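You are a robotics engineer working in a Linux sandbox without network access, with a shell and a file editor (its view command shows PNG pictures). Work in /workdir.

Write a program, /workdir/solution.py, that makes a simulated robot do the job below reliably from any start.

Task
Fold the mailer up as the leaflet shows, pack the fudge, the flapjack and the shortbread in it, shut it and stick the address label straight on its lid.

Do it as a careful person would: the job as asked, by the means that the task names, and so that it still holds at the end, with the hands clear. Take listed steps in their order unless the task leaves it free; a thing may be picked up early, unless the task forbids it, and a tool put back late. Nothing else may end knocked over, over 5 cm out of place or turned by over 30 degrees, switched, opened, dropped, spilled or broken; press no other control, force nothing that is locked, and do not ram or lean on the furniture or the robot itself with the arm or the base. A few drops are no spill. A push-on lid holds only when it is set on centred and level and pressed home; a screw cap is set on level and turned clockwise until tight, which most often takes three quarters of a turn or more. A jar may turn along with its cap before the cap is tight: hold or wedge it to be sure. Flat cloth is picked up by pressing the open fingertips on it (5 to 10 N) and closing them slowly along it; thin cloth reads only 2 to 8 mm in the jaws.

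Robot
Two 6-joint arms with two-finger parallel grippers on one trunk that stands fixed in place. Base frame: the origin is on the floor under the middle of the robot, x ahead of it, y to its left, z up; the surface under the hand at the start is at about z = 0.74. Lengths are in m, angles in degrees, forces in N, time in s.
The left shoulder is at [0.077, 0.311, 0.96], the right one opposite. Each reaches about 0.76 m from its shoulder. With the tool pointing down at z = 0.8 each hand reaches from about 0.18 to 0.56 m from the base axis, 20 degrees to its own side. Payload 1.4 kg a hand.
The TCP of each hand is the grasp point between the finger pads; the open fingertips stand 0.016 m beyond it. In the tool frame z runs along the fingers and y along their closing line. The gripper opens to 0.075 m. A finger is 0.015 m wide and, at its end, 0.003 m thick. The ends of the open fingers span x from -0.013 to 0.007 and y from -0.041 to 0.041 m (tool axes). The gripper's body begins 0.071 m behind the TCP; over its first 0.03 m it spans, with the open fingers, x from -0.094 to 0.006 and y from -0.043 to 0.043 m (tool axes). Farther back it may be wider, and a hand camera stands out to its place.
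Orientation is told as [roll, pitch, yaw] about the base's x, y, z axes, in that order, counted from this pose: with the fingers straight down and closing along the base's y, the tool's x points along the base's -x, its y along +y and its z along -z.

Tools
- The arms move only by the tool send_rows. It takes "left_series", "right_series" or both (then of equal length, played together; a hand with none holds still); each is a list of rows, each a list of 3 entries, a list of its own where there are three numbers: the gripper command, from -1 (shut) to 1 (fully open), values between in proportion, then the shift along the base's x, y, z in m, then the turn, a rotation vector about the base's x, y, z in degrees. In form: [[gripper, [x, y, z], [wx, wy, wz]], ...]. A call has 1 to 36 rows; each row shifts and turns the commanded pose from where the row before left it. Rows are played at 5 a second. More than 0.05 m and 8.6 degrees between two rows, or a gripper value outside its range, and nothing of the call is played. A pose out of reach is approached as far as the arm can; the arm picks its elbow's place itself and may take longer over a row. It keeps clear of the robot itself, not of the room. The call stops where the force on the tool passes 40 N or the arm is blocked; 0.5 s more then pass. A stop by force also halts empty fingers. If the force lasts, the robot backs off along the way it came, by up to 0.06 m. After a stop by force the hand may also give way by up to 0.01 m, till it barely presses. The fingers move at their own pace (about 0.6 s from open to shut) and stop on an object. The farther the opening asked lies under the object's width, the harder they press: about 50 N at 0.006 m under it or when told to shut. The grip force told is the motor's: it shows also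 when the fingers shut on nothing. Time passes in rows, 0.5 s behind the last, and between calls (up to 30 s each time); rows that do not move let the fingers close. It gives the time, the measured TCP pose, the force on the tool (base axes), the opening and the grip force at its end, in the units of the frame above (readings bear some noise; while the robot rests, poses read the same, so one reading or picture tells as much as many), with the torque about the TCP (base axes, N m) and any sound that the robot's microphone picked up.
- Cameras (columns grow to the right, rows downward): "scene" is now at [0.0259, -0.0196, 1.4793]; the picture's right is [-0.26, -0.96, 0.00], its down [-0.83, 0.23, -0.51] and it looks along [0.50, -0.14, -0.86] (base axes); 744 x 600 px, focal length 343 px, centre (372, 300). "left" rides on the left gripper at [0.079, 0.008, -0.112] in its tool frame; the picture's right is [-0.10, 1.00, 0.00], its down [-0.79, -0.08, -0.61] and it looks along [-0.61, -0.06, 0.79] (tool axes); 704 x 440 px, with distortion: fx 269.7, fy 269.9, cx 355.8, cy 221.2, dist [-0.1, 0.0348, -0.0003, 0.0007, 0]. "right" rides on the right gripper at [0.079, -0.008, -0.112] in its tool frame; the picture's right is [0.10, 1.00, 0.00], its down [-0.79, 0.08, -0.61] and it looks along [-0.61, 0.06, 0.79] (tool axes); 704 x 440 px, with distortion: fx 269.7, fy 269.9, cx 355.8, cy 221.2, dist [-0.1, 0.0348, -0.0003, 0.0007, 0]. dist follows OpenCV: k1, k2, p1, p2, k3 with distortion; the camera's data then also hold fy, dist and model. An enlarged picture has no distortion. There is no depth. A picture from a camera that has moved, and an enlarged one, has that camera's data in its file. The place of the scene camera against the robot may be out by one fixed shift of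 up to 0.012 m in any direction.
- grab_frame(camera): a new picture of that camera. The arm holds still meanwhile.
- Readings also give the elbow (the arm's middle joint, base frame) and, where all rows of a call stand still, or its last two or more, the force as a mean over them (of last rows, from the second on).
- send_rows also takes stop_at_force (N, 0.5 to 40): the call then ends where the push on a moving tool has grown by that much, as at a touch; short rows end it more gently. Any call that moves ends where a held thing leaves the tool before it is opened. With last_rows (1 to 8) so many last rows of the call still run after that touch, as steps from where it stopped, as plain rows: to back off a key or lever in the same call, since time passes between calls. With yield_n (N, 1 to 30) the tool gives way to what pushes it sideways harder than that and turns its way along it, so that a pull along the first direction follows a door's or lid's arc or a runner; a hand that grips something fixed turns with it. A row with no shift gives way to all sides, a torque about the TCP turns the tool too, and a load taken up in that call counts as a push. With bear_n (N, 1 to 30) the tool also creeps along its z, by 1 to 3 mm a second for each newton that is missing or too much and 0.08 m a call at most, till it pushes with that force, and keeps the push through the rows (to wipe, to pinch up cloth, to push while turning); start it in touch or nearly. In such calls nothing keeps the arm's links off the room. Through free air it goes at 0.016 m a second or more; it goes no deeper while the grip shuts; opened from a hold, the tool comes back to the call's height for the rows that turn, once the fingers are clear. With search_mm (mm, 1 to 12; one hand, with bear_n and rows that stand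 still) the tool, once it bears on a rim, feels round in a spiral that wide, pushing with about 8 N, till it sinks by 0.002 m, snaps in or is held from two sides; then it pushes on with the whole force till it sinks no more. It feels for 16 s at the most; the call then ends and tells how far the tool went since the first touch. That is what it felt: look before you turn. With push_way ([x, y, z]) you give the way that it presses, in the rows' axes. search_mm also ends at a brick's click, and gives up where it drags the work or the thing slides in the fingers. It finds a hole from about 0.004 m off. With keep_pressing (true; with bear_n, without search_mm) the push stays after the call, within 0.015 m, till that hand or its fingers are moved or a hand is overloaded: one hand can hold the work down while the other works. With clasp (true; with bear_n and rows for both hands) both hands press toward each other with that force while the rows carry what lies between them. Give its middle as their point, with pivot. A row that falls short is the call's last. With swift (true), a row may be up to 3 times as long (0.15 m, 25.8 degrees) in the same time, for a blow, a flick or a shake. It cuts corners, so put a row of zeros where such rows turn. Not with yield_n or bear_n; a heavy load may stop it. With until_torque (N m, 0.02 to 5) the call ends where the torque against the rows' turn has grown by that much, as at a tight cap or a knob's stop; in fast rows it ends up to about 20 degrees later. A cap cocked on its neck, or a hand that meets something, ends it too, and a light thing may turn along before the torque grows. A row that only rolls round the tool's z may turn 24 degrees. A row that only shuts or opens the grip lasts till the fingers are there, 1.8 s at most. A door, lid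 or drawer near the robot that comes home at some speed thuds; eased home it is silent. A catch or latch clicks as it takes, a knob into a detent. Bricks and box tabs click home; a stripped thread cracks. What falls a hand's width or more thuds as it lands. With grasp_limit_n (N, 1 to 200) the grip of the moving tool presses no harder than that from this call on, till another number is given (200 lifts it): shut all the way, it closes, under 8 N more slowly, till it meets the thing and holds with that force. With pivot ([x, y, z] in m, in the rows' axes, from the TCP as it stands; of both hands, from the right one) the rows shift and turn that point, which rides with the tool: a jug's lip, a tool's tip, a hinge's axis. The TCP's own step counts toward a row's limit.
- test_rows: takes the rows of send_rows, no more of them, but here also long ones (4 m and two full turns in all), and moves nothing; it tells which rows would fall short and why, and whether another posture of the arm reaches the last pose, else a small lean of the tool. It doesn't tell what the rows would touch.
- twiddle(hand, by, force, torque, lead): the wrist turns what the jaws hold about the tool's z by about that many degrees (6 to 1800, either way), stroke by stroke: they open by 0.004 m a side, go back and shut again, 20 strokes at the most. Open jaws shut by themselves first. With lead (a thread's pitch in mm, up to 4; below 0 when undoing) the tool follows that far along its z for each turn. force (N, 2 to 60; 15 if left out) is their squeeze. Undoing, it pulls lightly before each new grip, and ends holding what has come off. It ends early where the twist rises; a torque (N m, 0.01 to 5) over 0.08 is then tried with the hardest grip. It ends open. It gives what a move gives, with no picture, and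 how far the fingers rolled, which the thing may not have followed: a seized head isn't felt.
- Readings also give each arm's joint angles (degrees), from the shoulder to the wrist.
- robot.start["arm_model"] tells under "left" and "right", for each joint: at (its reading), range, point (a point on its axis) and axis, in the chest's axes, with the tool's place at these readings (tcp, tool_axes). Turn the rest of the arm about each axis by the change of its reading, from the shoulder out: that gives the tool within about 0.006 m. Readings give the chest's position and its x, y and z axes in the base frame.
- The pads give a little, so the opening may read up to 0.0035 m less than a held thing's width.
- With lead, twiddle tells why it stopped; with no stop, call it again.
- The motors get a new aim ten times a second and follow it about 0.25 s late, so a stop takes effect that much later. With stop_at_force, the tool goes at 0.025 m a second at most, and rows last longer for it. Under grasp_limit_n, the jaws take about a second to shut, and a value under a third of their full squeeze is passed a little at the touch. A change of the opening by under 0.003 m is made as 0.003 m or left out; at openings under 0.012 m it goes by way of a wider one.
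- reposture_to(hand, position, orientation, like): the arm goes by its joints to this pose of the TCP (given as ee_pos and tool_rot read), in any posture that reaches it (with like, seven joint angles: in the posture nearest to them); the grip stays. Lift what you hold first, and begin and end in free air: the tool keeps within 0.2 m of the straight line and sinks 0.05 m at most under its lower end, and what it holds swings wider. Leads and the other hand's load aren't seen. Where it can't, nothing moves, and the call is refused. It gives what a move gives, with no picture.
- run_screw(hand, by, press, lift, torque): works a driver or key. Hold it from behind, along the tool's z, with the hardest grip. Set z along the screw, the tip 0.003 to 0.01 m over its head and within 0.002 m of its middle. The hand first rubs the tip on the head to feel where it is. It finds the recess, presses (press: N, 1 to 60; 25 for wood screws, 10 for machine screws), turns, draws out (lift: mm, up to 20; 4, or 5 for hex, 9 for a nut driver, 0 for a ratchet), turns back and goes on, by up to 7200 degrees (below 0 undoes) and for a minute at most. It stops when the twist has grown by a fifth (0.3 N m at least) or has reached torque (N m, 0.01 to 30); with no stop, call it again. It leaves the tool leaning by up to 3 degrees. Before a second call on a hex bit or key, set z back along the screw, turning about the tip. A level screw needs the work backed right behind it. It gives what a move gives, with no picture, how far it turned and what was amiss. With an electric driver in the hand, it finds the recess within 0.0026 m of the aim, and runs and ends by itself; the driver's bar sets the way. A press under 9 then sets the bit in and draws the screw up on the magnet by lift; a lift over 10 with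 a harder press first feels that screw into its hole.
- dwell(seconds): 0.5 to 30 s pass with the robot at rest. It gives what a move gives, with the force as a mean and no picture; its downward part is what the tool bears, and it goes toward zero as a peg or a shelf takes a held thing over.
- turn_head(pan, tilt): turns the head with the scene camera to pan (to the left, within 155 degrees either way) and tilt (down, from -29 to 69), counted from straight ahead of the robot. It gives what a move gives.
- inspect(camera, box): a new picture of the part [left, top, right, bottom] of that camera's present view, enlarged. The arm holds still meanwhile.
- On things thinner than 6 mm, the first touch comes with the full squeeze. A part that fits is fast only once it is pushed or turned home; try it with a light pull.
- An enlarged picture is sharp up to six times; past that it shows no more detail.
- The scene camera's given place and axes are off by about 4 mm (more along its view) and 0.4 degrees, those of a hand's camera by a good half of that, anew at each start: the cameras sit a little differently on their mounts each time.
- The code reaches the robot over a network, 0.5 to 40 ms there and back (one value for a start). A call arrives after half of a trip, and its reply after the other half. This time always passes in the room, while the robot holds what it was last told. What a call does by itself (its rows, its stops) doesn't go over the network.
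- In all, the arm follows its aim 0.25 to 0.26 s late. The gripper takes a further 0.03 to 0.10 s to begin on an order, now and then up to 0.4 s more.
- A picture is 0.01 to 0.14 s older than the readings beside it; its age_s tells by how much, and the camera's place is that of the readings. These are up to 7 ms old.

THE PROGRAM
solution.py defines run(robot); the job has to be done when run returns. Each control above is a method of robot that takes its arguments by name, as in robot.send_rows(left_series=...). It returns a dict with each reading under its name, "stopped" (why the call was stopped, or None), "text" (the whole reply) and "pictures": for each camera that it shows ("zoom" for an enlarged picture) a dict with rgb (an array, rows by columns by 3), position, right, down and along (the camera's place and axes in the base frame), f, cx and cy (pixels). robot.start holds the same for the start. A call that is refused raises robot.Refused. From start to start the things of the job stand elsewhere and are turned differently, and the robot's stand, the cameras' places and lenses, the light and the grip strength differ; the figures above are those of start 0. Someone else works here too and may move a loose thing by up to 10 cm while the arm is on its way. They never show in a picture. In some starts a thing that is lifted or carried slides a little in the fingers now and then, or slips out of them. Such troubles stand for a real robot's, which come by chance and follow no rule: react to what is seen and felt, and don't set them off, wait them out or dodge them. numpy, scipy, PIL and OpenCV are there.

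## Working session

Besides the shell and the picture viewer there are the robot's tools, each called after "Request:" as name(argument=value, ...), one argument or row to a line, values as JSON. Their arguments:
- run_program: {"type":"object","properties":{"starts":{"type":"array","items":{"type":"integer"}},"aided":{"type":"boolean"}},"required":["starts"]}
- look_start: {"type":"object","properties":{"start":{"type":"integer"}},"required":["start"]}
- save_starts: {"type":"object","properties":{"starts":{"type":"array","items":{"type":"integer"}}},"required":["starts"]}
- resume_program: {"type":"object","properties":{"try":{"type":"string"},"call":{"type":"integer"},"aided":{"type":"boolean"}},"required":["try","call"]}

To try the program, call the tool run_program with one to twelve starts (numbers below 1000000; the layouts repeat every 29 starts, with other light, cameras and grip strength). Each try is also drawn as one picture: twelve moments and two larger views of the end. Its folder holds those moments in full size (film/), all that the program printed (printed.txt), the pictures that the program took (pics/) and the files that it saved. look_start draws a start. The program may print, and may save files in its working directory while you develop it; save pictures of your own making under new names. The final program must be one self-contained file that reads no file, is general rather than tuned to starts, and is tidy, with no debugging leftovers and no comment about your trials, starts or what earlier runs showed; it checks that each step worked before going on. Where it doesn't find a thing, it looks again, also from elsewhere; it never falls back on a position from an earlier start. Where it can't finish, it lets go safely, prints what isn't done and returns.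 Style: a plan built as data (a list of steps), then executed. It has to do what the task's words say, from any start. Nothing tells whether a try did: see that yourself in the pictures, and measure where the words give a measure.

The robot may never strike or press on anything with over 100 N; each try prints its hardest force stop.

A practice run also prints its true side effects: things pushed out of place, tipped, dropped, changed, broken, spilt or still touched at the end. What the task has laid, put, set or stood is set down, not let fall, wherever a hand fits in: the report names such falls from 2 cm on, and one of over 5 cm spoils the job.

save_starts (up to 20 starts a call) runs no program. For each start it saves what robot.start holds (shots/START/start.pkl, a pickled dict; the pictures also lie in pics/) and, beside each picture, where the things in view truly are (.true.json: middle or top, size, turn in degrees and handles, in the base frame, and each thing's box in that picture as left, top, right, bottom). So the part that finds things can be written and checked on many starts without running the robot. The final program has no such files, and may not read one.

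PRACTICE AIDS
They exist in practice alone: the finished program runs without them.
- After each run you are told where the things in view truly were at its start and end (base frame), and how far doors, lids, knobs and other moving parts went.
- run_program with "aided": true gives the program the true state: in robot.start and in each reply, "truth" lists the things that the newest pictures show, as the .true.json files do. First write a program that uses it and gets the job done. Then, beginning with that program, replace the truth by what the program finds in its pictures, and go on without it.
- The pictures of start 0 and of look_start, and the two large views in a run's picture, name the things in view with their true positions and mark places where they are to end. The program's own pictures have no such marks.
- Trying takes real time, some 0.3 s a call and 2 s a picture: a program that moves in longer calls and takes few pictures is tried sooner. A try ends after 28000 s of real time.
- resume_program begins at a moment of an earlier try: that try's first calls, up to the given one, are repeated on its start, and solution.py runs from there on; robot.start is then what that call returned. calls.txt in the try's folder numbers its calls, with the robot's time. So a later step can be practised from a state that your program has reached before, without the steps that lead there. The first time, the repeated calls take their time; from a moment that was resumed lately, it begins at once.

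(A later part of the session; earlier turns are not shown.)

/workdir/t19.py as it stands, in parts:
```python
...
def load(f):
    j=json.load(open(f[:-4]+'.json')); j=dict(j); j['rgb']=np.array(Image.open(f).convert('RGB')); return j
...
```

```bash
cd /workdir && cat > lk <<'EOF'
#!/bin/bash
# lk RUN regex-to-keep
W=${W:-230} /workdir/lf $1 | grep -E "$2"
EOF
chmod +x lk; ./lk 072_start4 'roll_side|STOP|!!' | head -20; echo; ./lk 072_start1 'roll_side|STOP|!!' | sed -n 2,36p
```

```text
55 STOP stopped in row 3 (left hand): the held thing left the tool; the comman
119 221s roll_side:1113 r [4.3 3.1 1 ][0.6 -1.8 -0.6] F[0 -2 5] w2.0/58 l [-2.6 -3.2 -2.4][-0.3 -0.3 -0.3] F[3 -6 1] w0.0/44 M(387 -44 17|-92 t7) outerR=2 topR=4 bearR=-22 
120 223s roll_side:1114 l [-2.4 -3.8 -1.6][-0.1 -0.4 -0.2] F[1 1 2] w0.0/45 M(388 -44 17|-92 t7) outerR=2 topR=4 bearR=-22 
121 224s roll_side:1115 l [-4.4 -4.8 -8.6][-0.7 0.6 -0.4] F[2 -2 -1] w0.0/45 r [-1.6 4.1 3.7][1.4 1.4 0.2] F[3 -2 2] w2.0/58 M(389 -39 2|-91 t1) innerL=8 topL=9 outerL=18 fearL=84 bearR=-22
122 229s roll_side:1116 l [3.9 -12.8 -8.9][-1.7 -1.3 -1.3] F[-1 -1 4] w61.1/0 r [-3.6 3 3.7][0.8 1.1 0.1] F[2 0 0] w2.1/58 M(389 -37 2|-91 t1) innerL=44 topL=69 back=83
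123 STOP stopped in row 5 (left hand): the held thing left the tool; the comman
123 231s roll_side:1118 l [-7.5 -12.7 -3.6][-2.4 0.3 -0.6] F[1 1 0] w38.5/0 r [-0.1 1.1 2 ][0.7 0.6 -0 ] F[1 1 0] w2.1/58 M(386 -39 2|-91 t1) innerL=64 topL=79 back=84
124 STOP stopped in row 6 (left hand): the held thing left the tool; the comman
124 233s roll_side:1119 l [-2.4 -14.8 -2.6][-3.7 0.4 -0.3] F[0 0 0] w19.7/1 M(386 -43 1|-92) innerL=98 topL=72 back=84
125 235s roll_side:1121 l [-1.3 -6 -2.7][-1.7 0.2 -0.2] F[-1 0 0] w8.5/51 r [-0.4 5.9 3.5][1.1 0.5 -0.5] F[1 0 1] w2.1/58 M(392 -41 2|-92 t1) innerL=110 topL=70 back=84
126 237s roll_side:1122 l [-1.1 -6.1 -2.7][-1.7 0.2 -0.2] F[0 0 0] w9.0/14 M(392 -41 2|-92 t1) innerL=110 topL=70 back=84
127 238s roll_side:1125 l [0.1 -6.3 -4.9][-1.5 -0.3 -0.3] F[3 3 7] w9.0/15 M(393 -42 2|-92 t1) innerL=110 topL=70 back=84
128 239s roll_side:1125 l [0.1 -6.6 -6.5][-1.7 -0.4 -0.1] F[-1 -1 12] w9.0/15 M(393 -42 2|-92 t1) innerL=110 topL=71 back=84
129 240s roll_side:1125 l [1.1 -7.4 -6.6][-1.7 -0.4 -0.3] F[0 0 17] w9.0/15 M(393 -42 2|-92 t1) innerL=109 topL=71 back=84
130 241s roll_side:1126 l [-4.7 -14 -16.2][-2.8 0.6 0.1] F[1 2 -1] w22.0/0 M(392 -42 2|-92 t1) innerL=109 topL=69 bearR=-22
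133 247s roll_side:1129 l [3 -1.5 0.9][-1.1 0.1 0.8] F[-7 -8 -1] w39.0/0 M(393 -38 3|-91 t2) innerL=72 fearL=84 topL=48 outerL=41 bearL=80
134 249s roll_side:1130 l [7.3 -3 6 ][-1.5 -0.8 0.4] F[0 -2 20] w39.0/0 M(393 -43 2|-91 t1) innerL=77 fearL=84 topL=43 outerL=42 bearL=81
135 250s roll_side:1131 l [5.7 -0.6 -3.3][-1.4 -0.1 0.5] F[-2 -4 -2] w39.0/0 M(392 -41 2|-91 t1) innerL=64 fearL=84 topL=43 outerL=40 bearL=80
!! step 6 roll in the left wall [('roll_side', 1135)] Trouble('the tabs have not clicked into their slots')
!! step 6 roll in the left wall [('roll_side', 1112), ('hold_front', 967), ('grip_front', 947), ('check_card', 671)] Trouble('the front wall is not in the jaws')

130 238s roll_side:1113 r [5.1 4.8 -1.6][1.1 -1.5 -0.8] F[0 0 10] w2.1/56 l [-0.6 0.6 1.7][0.1 0.2 -0.1] F[0 1 2] w0.0/44 M(397 -18 14|-93 t5) outerR=2 topR=3 bearR=-22 
131 240s roll_side:1114 l [-7.6 0.6 -1.8][-0.3 1.9 0.9] F[-4 2 -2] w0.0/43 M(398 -18 14|-93 t5) outerR=2 topR=3 bearR=-22
132 242s roll_side:1115 l [-3.5 2 -3.5][0.1 1.4 0 ] F[-4 4 -3] w0.0/43 r [-2.3 8.2 2.4][1.9 1.8 -0.4] F[4 -2 3] w2.1/56 M(401 -12 2|-93 t1) innerL=11 topL=12 outerL=17 fearL=82 bearR=-22
133 247s roll_side:1116 l [5.5 -6.3 -5.2][-1.2 -0.5 -0.8] F[-2 0 4] w61.0/0 r [-5 7.2 2 ][1.7 1.9 -0.1] F[3 -1 2] w2.1/56 M(401 -9 2|-93 t1) innerL=24 topL=82 back=84
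134 248s roll_side:1118 l [-2.4 -4.6 1.3][-1.3 0.1 -0.3] F[-8 0 9] w39.9/3 r [-3.9 6.2 1.8][1.4 1.6 0 ] F[6 -2 1] w2.1/56 M(400 -10 2|-93 t1) innerL=44 back=84
135 STOP stopped in row 2 (left hand): the held thing left the tool; the comman
136 STOP stopped in row 5 (left hand): the held thing left the tool; the comman
136 252s roll_side:1119 l [-1.7 -5.4 6.5][-1.7 0.1 0.3] F[0 2 -1] w18.2/9 M(401 -15 1|-93) topL=82 back=85
137 253s roll_side:1121 l [3.1 -3.8 3.3][-1 -1 -0.4] F[-1 -1 4] w8.4/56 r [2.2 7.5 1.2][1.5 0.3 -0.4] F[3 -1 1] w2.1/56 M(401 -16 1|-93 t1) innerL=109 topL=71 back=85
138 255s roll_side:1122 l [2.9 -3.8 3.3][-1 -0.9 -0.4] F[-2 -1 3] w9.0/14 M(401 -16 1|-93 t1) innerL=109 topL=71 back=85
139 256s roll_side:1125 l [3.6 -4.1 2.3][-0.8 -0.8 -0.5] F[-2 -1 11] w9.0/14 M(401 -16 1|-93 t1) innerL=109 topL=71 back=85
140 257s roll_side:1125 l [3.5 -3.9 1.6][-0.9 -1 -0.4] F[-2 -2 17] w9.0/15 M(401 -16 1|-93 t1) innerL=107 topL=73 back=85
141 258s roll_side:1125 l [4.1 -4.1 0 ][-1 -1 -0.4] F[-1 -3 20] w9.1/15 heard: click, click M(401 -16 1|-93 t1) innerL=100 topL=81 
142 259s roll_side:1126 l [-2.1 -11.4 -12.6][-2.6 0.3 -0.1] F[0 0 0] w22.1/0 M(400 -15 1|-92 t1) innerL=99 topL=80 
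145 265s roll_side:1129 l [4.2 -1.3 -0.7][-0.8 0.3 0.5] F[-6 -7 0] w39.1/0 M(399 -14 1|-92 t1) topL=80 innerL=99 
146 267s roll_side:1130 l [7.3 -0.2 -0.1][-0.8 -0.2 0.4] F[2 2 20] w39.1/0 M(399 -14 1|-92 t1) topL=95 innerL=86 
147 268s roll_side:1131 l [5.1 -0.1 -1.8][-0.9 0.1 0.3] F[5 4 -1] w39.1/0 M(399 -14 1|-92 t1) topL=94 innerL=86 
170 317s roll_side:1113 l [2.7 0.6 -4.4][-0.6 0.9 -0 ] F[1 2 0] w2.1/56 r [1.4 0.1 1.7][0.2 -0.4 0.2] F[2 2 2] w0.0/42 M(384 16 16|-92 t9) innerL=86 topL=94 fearR=85
171 319s roll_side:1114 r [3.4 -1.9 10.5][-0.1 0.7 -0.7] F[3 -10 11] w0.0/41 M(383 16 16|-92 t9) innerL=86 topL=94 
172 320s roll_side:1115 r [2.3 -3.4 -5.5][-1 -1.2 -0.2] F[0 0 -5] w0.0/41 l [5.4 -1.1 0.3][-0.5 -0.5 -0.6] F[-2 -3 0] w2.1/56 M(383 12 3|-92 t1) innerR=8 topR=8 innerL=86 topL=94 outerR=19 fearR=85
173 324s roll_side:1116 r [-4 -8.9 -6.9][-1.4 0.5 0.8] F[1 1 3] w63.8/0 l [5.1 -0.6 -0.7][-0.9 -0.1 -0.4] F[-2 -2 0] w2.1/56 M(383 13 1|-92 t1) innerR=10 topR=95 innerL=86 topL=94 
174 STOP stopped in row 5 (right hand): the held thing left the tool; the comma
174 326s roll_side:1118 r [5.9 -5.9 2.7][-1.6 -0.9 -0.1] F[-4 7 -2] w41.2/0 l [2.2 -1 -2.2][-0.7 0.3 -0.7] F[-1 0 -1] w2.1/56 M(383 14 1|-92) topR=99 innerR=31 innerL=86 topL=94 
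175 328s roll_side:1119 r [0.3 -8.7 7.3][-2.4 0.1 -0.2] F[7 0 11] w21.0/8 M(383 16 1|-92) innerR=73 innerL=86 topL=94 
176 330s roll_side:1121 r [-5.2 -6.2 4.9][-2 2.3 0.1] F[2 0 5] w18.1/49 l [0.1 -1.1 -1.6][-0.4 0.1 -0.2] F[-1 2 -1] w2.1/56 M(383 18 1|-92) innerR=83 topR=84 innerL=86 topL=94 
177 332s roll_side:1122 r [-4.9 -5.9 4.8][-1.9 2.2 0 ] F[1 0 3] w18.3/14 M(383 18 1|-92) innerR=82 topR=84 innerL=86 topL=94 
178 333s roll_side:1125 r [-4.8 -5.8 4.5][-1.6 2.2 0.1] F[-1 1 12] w18.3/13 M(383 18 1|-92) innerR=82 topR=85 innerL=86 topL=94 
179 334s roll_side:1125 r [-4.8 -5.7 4.4][-1.6 2 0.1] F[4 -3 19] w18.3/13 M(383 18 1|-92) innerR=82 topR=85 innerL=86 topL=94 
180 335s roll_side:1125 r [-4.9 -5.9 3.8][-1.8 2 0.1] F[4 -4 24] w18.3/13 M(383 18 1|-92) innerR=82 topR=85 innerL=86 topL=94 
181 336s roll_side:1126 r [-2.2 -9.4 -9 ][-2 0.7 -0.1] F[1 0 1] w21.8/0 M(383 18 1|-92) innerR=96 topR=76 innerL=86 topL=94 
184 342s roll_side:1129 r [1.5 -4.5 -1.3][-0.3 -1.1 -0 ] F[0 0 3] w38.8/0 M(383 16 1|-92) innerR=54 topR=58 innerL=86 outerR=50 topL=94 bearR=86
185 344s roll_side:1130 r [-0.6 -2.9 1.2][-0.5 -0.9 -0 ] F[0 -1 19] w38.6/0 M(383 17 1|-92) innerR=64 topR=54 outerR=51 innerL=86 topL=94 
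186 345s roll_side:1131 r [0.1 -3.8 -3.1][-0.4 -1.1 0.1] F[1 -1 -3] w38.8/0 M(383 17 1|-92) innerR=51 innerL=86 topL=94 topR=54 outerR=50
!! step 8 roll in the right wall [('roll_side', 1135)] Trouble('the tabs have not clicked into their slots')
198 364s roll_side:1113 l [-0.6 -1.1 -0.6][-0.7 0.8 0.4] F[1 1 0] w2.4/56 r [4.3 -0.8 3.5][0.4 -0.4 0 ] F[1 2 4] w0.0/43 M(383 16 17|-92 t9) innerL=86 topR=54
```

```bash
cd /workdir && ./lk 072_start11 'slide|fold_back|insist|wait|STOP|!!|grip_front|attach' | head -24; echo; ./lk 072_start2 'slide|fold_back|insist|wait|STOP|!!|grip_front' | sed -n 3,24p;  echo; ./lk 072_start4 'slide|fold_back|insist|wait|STOP|!!|grip_front' | sed -n 2,18p
```

```text
82 STOP stopped in row 3 (right hand): the held thing left the tool; the comma
88 112s grip_front:945 r [8.4 -2.8 -4 ][-0 -2.3 -0.6] F[1 3 2] w71.8/0 M(358 -98 1|-86) front=48
89 115s grip_front:946 r [4.9 -2.2 -3.5][0.5 -2 -0.7] F[0 -4 4] w2.6/11 M(358 -98 0|-88) 
91 118s grip_front:951 r [1.3 0.4 -0.1][0.1 -1.5 -0.7] F[-3 0 6] w2.1/53 M(361 -97 2|-87 t1) 
92 120s slide:984 r [8.2 -6.7 -0.5][-0.5 -2 -0.2] F[2 -7 10] w2.1/53 M(368 -93 0|-90) 
93 122s slide:984 r [4.8 6.1 0 ][1.8 -2 -0.7] F[3 -2 11] w2.1/53 M(322 -98 0|-91) 
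94 126s fold_back:1004 l [-2.6 3.6 4.1][0.4 0.1 0.4] F[7 10 -1] w0.0/41 M(322 -98 0|-91) 
95 127s fold_back:1005 l [-2.8 1.7 2 ][0.3 0.5 0.2] F[2 2 15] w0.0/41 M(322 -98 0|-91) 
96 130s fold_back:1006 r [8.7 -3.5 -1.1][0.8 -2.3 1.6] F[2 -6 3] w2.1/53 M(384 -103 62|-87 t86) front=15 
97 131s insist:662 r [8.8 0.6 -0.6][1.4 -2.4 1.6] F[2 -9 2] w2.1/53 M(387 -103 62|-87 t88) front=13 
98 132s fold_back:1009 r [9 2.3 -1.5][1 -2.5 1.6] F[2 1 14] w2.1/53 M(387 -103 62|-87 t88) front=12 
99 135s fold_back:1010 l [0.5 1.4 -2.4][-0.2 0.3 0.1] F[2 5 -1] w0.0/41 M(387 -103 62|-87 t88) front=12
100 137s fold_back:1011 r [6.2 3.2 1.3][2 -2.4 0.1] F[1 -3 10] w2.1/53 M(429 -100 43|-90 t140) front=-40 outerR=-2 outerL=-2
101 wait 10 M(429 -100 43|-90 t140) front=-40 outerR=-2 outerL=-2
102 STOP stopped in row 21 (right hand): the force on the tool passed its limit
102 152s fold_back:1014 r [0 0 0][0 0 0] F[1 0 0] w2.1/53 M(323 -103 1|-91) back=64
!! step 3 raise the back wall [('fold_back', 1014), ('move', 1519), ('move', 626)] Trouble('the arm was stopped: stopped in row 21 (right hand): the force on the tool passed its limit at 40 N (the readings are from after the stop)
113 169s grip_front:945 r [1.7 1.6 0.2][0.3 -0.2 -0.4] F[0 0 3] w16.1/0 M(273 -114 47|-110 t48) outerR=2 front=40 back=60
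114 170s grip_front:946 r [0.2 2.4 0.5][0.4 -0.2 -0 ] F[0 0 2] w0.0/41 M(279 -112 0|-97) front=46 back=60
!! step 3 raise the back wall [('fold_back', 996), ('hold_front', 967), ('grip_front', 947), ('check_card', 671)] Trouble('the front wall is not in the jaws')

71 STOP stopped in row 5 (right hand): the held thing left the tool; the comma
77 92s grip_front:945 r [4.4 6.1 -5.6][2.1 -1.9 -1.1] F[0 0 2] w75.0/0 M(443 -143 1|-88) front=44
78 95s grip_front:946 r [3.1 7.1 -3.9][2.8 -1.7 -0.9] F[-1 -3 3] w2.7/10 M(453 -142 0|-89) 
80 98s grip_front:951 r [1 1.1 0 ][0.8 -1.7 -1 ] F[0 4 6] w2.1/50 M(455 -142 1|-88) 
81 101s slide:984 r [3.4 17.3 0.3][3.5 -1.8 -1.2] F[2 1 9] w2.1/50 M(374 -112 1|-90) 
82 103s slide:984 r [0.7 15.7 0.8][3.6 -1.7 -1.2] F[2 1 13] w2.1/50 M(313 -114 1|-90) 
83 107s fold_back:1004 l [-1 -0.4 1 ][-0 0.3 0.5] F[1 2 0] M(313 -114 1|-91) 
84 108s fold_back:1005 l [-1.7 0.2 3.1][0.4 0.5 0.2] F[-1 -3 16] w0.0/38 M(313 -114 0|-91) 
85 111s fold_back:1006 r [8.2 5.7 0.3][2.5 -1.9 0.8] F[3 -7 4] w2.1/50 M(380 -118 62|-87 t90) bearL=2 front=9 
86 112s insist:662 r [7.7 7.2 0.2][2.6 -1.9 0.8] F[2 0 6] w2.1/50 M(381 -118 62|-87 t91) bearL=2 front=8 
87 113s insist:662 r [7.3 6.1 -0 ][2.4 -1.8 0.9] F[3 0 5] w2.1/50 M(380 -118 62|-87 t90) bearL=2 front=9 
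88 114s insist:662 r [7.2 1 0.1][1.3 -1.9 0.8] F[3 -2 6] w2.1/50 M(377 -118 62|-87 t87) bearL=2 front=13 
89 115s fold_back:1009 r [8.5 -15.7 -2.4][-3.1 -2.2 0.8] F[2 -1 18] w2.1/50 M(368 -119 61|-87 t79) bearL=2 front=25 back=79
90 117s fold_back:1010 l [-3 0.1 -4.2][-0.3 0.3 -0.1] F[-3 -10 -4] w0.0/38 M(364 -119 60|-87 t75) front=32
91 119s fold_back:1011 r [-1.2 -17.1 -15.3][-3.2 -2.1 -0.7] F[-1 -3 2] w2.1/50 M(498 -105 33|-90 t31) front=74
92 wait 10 M(499 -105 33|-90 t31) front=74
93 135s fold_back:1014 r [2.7 15.1 1.1][3.5 -1.6 -1.3] F[3 -1 12] w2.1/50 M(328 -116 1|-90) back=37
94 137s slide:984 r [2.7 8 0.5][2.5 -1.7 -1.3] F[1 -4 10] w2.1/50 M(370 -114 0|-90) 
!! step 3 raise the back wall [('fold_back', 1020)] Trouble('the back wall has not stayed up')
104 151s grip_front:945 r [2.1 -3.1 -5.6][-0.6 -0.4 -0.1] F[2 2 4] w0.0/37 M(375 -145 37|-88 t36) front=45 back=36
105 152s grip_front:946 r [3.4 -2.2 -8.3][-0.9 -0.5 0.1] F[0 1 0] w0.0/37 M(411 -142 11|-87 t10) front=45 back=36
!! step 3 raise the back wall [('fold_back', 996), ('hold_front', 967), ('grip_front', 947), ('check_card', 671)] Trouble('the front wall is not in the jaws')

61 78s grip_front:945 r [0.6 0.9 3.2][0.1 -0.2 -0.3] F[1 -2 1] w70.0/0 M(431 -6 1|-60) front=49
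62 82s grip_front:946 r [0.8 4.1 8.1][0.9 0.1 0.1] F[0 0 4] w2.2/41 M(433 -7 1|-61) 
63 82s grip_front:951 r [1.4 0.2 0.1][-0.1 0.1 -0.3] F[-3 -7 2] w2.2/42 M(433 -7 1|-61) 
64 85s slide:984 r [2 6.8 3.8][1.8 -0.6 0.7] F[1 -1 2] w2.2/41 M(373 -49 3|-90 t2) back=2
65 87s slide:984 r [-2.1 6.8 1.5][1.6 0.2 0 ] F[0 0 2] w2.2/42 M(315 -48 1|-91) 
66 91s fold_back:1004 l [-1.8 0.5 -2.1][-0.3 0.4 -0.1] F[-1 -2 2] w0.0/0 M(315 -48 1|-91) 
67 92s fold_back:1005 l [-2.1 -0.1 3.2][-0.1 0.6 -0.1] F[2 5 17] w0.0/0 M(315 -48 1|-91) 
68 96s fold_back:1006 r [5.6 0.7 0.4][0.9 -0.4 1.2] F[4 -9 -1] w2.3/42 M(379 -52 62|-88 t89) front=12 
69 96s fold_back:1009 r [6 1 0][0.4 -0.6 1.2] F[1 1 12] w2.3/42 M(379 -52 62|-88 t89) front=12 
70 99s fold_back:1010 l [-1.1 -4.2 -8.4][-1 0.2 -0.3] F[3 9 0] w0.0/0 M(379 -52 62|-88 t89) front=12
71 101s fold_back:1011 r [2.4 3.1 3.8][1.7 -0.3 0.5] F[1 -3 8] w2.2/42 M(424 -50 43|-90 t138) front=-38 outerR=-2 outerL=-2
72 wait 10 M(424 -50 43|-90 t138) front=-38 outerR=-2 outerL=-2
73 116s fold_back:1014 r [-1.6 2.5 2.2][1 0.3 -0.1] F[1 1 2] w2.2/42 M(318 -47 1|-91 t1) back=64
74 118s slide:984 r [-1.9 1.8 3.4][0.9 0 0.1] F[0 -1 2] w2.2/42 M(375 -45 2|-91 t1) 
77 123s slide:984 r [0.4 1.6 1.9][0.6 0.3 0.2] F[1 0 2] w2.2/42 M(376 -45 2|-91 t1) front=85 back=64
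86 144s insist:662 l [2.7 8.5 1.7][0.5 -3.6 1.8] F[-4 -3 20] w2.1/58 M(377 -48 1|-93) bearL=-49 back=151 front=44
87 wait 10 M(375 -47 0|-94) bearL=-49 back=152 front=44
```

```bash
cd /workdir && cat > pk.py <<'EOF'
import sys,glob,pickle,numpy as np
np.set_printoptions(precision=1,suppress=True)
for r in sys.argv[2:]:
  for nn in sys.argv[1].split(','):
    for f in sorted(glob.glob(f'runs/{r}*/state_{nn}.pkl')):
        n,d=pickle.load(open(f,'rb')); b=d['box']
        tr=[l for l in open(f.rsplit('/',1)[0]+'/log.txt') if l.startswith('== saved '+nn)][-1].split('M(')[1].split(')')[0]
        print(f.split('/')[1],nn,n,'est %.1f %.1f %.1f'%(b['x'],b['y'],b['yaw']),'true',tr,*[a['trim'] for a in d['arm'].values()])
EOF
python3 pk.py 01,02,03 072; grep ^cal runs/072_start2/log.txt runs/072_start11/log.txt | cut -c1-330
```

```text
072_start0 01 65 est 444.3 -93.8 -58.1 true 445 -94 1|-59 t0 [-0.2  0.5 -0.2 -0.   0.2 -0.2] [0. 0. 0. 0. 0. 0.]
072_start1 01 64 est 458.8 27.6 -123.4 true 464 19 1|-125 t0 [0. 0. 0. 0. 0. 0.] [ 0.3  0.5  0.1 -0.5 -0.4  0.4]
072_start11 01 86 est 349.8 -97.9 -86.6 true 358 -98 1|-86 t0 [0. 0. 0. 0. 0. 0.] [ 0.2 -0.2  0.5 -0.8 -0.2  0.3]
072_start2 01 75 est 455.1 -148.9 -88.5 true 443 -143 1|-88 t0 [0. 0. 0. 0. 0. 0.] [ 0.4  0.3 -0.1 -2.1  0.6  0.6]
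072_start4 01 59 est 427.4 -8.3 -59.5 true 431 -6 1|-60 t0 [-0.2  0.5  0.1 -0.2  0.4 -0.4] [0. 0. 0. 0. 0. 0.]
072_start0 02 70 est 376.1 -70.3 -90.0 true 372 -72 3|-91 t2 [0. 0. 0. 0. 0. 0.] [0. 0. 0. 0. 0. 0.]
072_start1 02 69 est 377.6 4.1 -90.0 true 381 -3 3|-92 t1 [0. 0. 0. 0. 0. 0.] [0. 0. 0. 0. 0. 0.]
072_start11 02 92 est 361.8 -92.6 -90.0 true 368 -93 0|-90 t0 [0. 0. 0. 0. 0. 0.] [ 0.2 -0.2  0.5 -0.8 -0.2  0.3]
072_start2 02 81 est 385.4 -114.9 -90.0 true 374 -112 1|-90 t0 [0. 0. 0. 0. 0. 0.] [ 0.4  0.3 -0.1 -2.1  0.6  0.6]
072_start4 02 64 est 374.9 -50.2 -90.0 true 373 -49 3|-90 t2 [0. 0. 0. 0. 0. 0.] [0. 0. 0. 0. 0. 0.]
072_start0 03 82 est 374.8 -69.7 -89.9 true 371 -71 2|-91 t1 [0. 0. 0. 0. 0. 0.] [0. 0. 0. 0. 0. 0.]
072_start1 03 81 est 375.6 -7.2 -91.1 true 381 -11 1|-92 t1 [0. 0. 0. 0. 0. 0.] [0. 0. 0. 0. 0. 0.]
072_start4 03 76 est 374.9 -44.1 -90.0 true 375 -45 2|-91 t1 [0. 0. 0. 0. 0. 0.] [0. 0. 0. 0. 0. 0.]
runs/072_start2/log.txt:cal (array([-0. ,  0.1,  0.3, -4.5, -2.1,  1.8]), array([-0.7,  0.6, -4.2, -0.1, -0. , -0. ])) (array([-1. ,  0.2, -0.2, -2. , -0.9,  3.5]), array([-0.8, -1.7, -0.3, -0.2,  0.1,  0.1])) [21.7  4.2 -4.   0.5  0.4 -1.5] (452.0 -153.9|-89.1) 
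runs/072_start11/log.txt:cal (array([ 0.2,  0.3,  0.3,  1.1, -0.9,  0.2]), array([ 2.1, -2.4,  0.2,  0. ,  0. ,  0.1])) (array([ 0.6,  0.1,  0.4,  1.3, -3.6,  0.5]), array([-2.2,  2.7,  0.6,  0.1, -0.1, -0.1])) [  2.1  -3.3 -11.5  -0.2   0.1  -0.4] (334.2 -110.6|-85.8) 
```

```bash
cd /workdir && W=150 ./lk 072_start0 'grip_front|check_card|slide|release_front|roll_side:1113' | cut -c1-140 | head -24; grep -l -E 'w[23]\.[0-9]/([0-9]|1[0-9]) ' runs/06*/log.txt runs/07*/log.txt
```

```text
67 84s grip_front:945 r [1.5 -0 1.6][0.1 -0.3 -0.1] F[2 0 3] w68.0/0 M(445 -94 1|-59) front=49
68 88s grip_front:946 r [2.5 2.3 7.5][0.9 0.1 -0.2] F[-4 -8 4] w2.4/50 M(445 -96 1|-60) 
69 88s grip_front:951 r [0.7 0.8 0.8][0.2 -0 -0.1] F[1 5 0] w2.0/50 M(443 -95 1|-59) 
70 91s slide:984 r [2.8 7.8 4.2][1.8 -0.7 0.4] F[1 0 2] w2.0/50 M(372 -72 3|-91 t2) front=85 back=2
71 93s slide:984 r [-0.3 5.7 2.4][1.3 0.1 0.1] F[3 -2 0] w2.0/50 M(310 -71 2|-91 t1) 
80 124s slide:984 r [-0.3 1.4 2.7][0.7 -0.1 -0.1] F[0 0 2] w2.0/51 M(371 -71 2|-91 t1) 
83 129s slide:984 r [0.8 1.9 2.9][0.3 -0.1 0.2] F[1 0 2] w2.0/50 M(372 -71 2|-91 t1) front=85 back=64
88 141s release_front:958 r [0.5 -0.8 -0.9][-0.1 -0 0.2] F[1 3 -1] w68.7/0 M(377 -73 0|-91) front=44 back=71
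89 142s release_front:959 r [0.3 -1.9 -2.4][-0.2 -0.4 0.1] F[-1 -3 -4] w68.7/0 M(377 -73 1|-91) front=44 back=71
101 177s grip_front:945 r [1.8 1.2 1.4][0 -0.2 -0.4] F[1 0 3] w74.6/0 M(382 -77 0|-90) front=43 bearR=-18 
102 180s grip_front:946 r [-4.6 2.7 5.4][0.9 0.9 0.1] F[-1 -3 4] w3.2/7 M(387 -73 0|-91) bearR=-18 back=85
103 188s check_card:669 r [-3.7 5.3 4.5][1.6 1.2 0.4] F[0 -1 3] w3.2/7 M(389 -74 1|-91) bearR=-18 back=83
104 188s grip_front:951 r [-1 1.1 -0.3][0 0.9 0.3] F[2 4 -1] w3.1/6 M(390 -74 1|-91) bearR=-18 back=83
105 190s slide:984 r [-1.6 7.9 3.9][2 0.6 0.6] F[1 2 1] w3.2/7 M(385 -74 3|-92 t2) front=83 bearR=-18 back=83
125 232s roll_side:1113 r [0.5 2.5 0.7][1 -0.3 0.3] F[-2 -5 1] w3.1/6 l [-3.5 -0.2 -2.9][0.2 0.3 -0.2] F[-2 -3 4] M(388 -77 5|-93 t4) front=
150 275s grip_front:945 r [5.5 1.1 -1.3][-0.5 -1.3 -1.5] F[0 0 2] w26.2/0 M(372 -104 0|-87) front=48 bearR=-14 back=82 fearL=71
151 276s grip_front:946 r [3.9 -0.6 -2.3][-0.4 -1.3 -1.6] F[0 -2 0] M(372 -104 0|-87) front=48 back=82 bearR=-14 fearL=71
!! step 6 roll in the left wall [('roll_side', 1112), ('hold_front', 967), ('grip_front', 947), ('check_card', 671)] Trouble('the front wall
runs/067_start8/log.txt
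runs/072_start0/log.txt
runs/072_start1/log.txt
runs/072_start11/log.txt
runs/072_start2/log.txt
```

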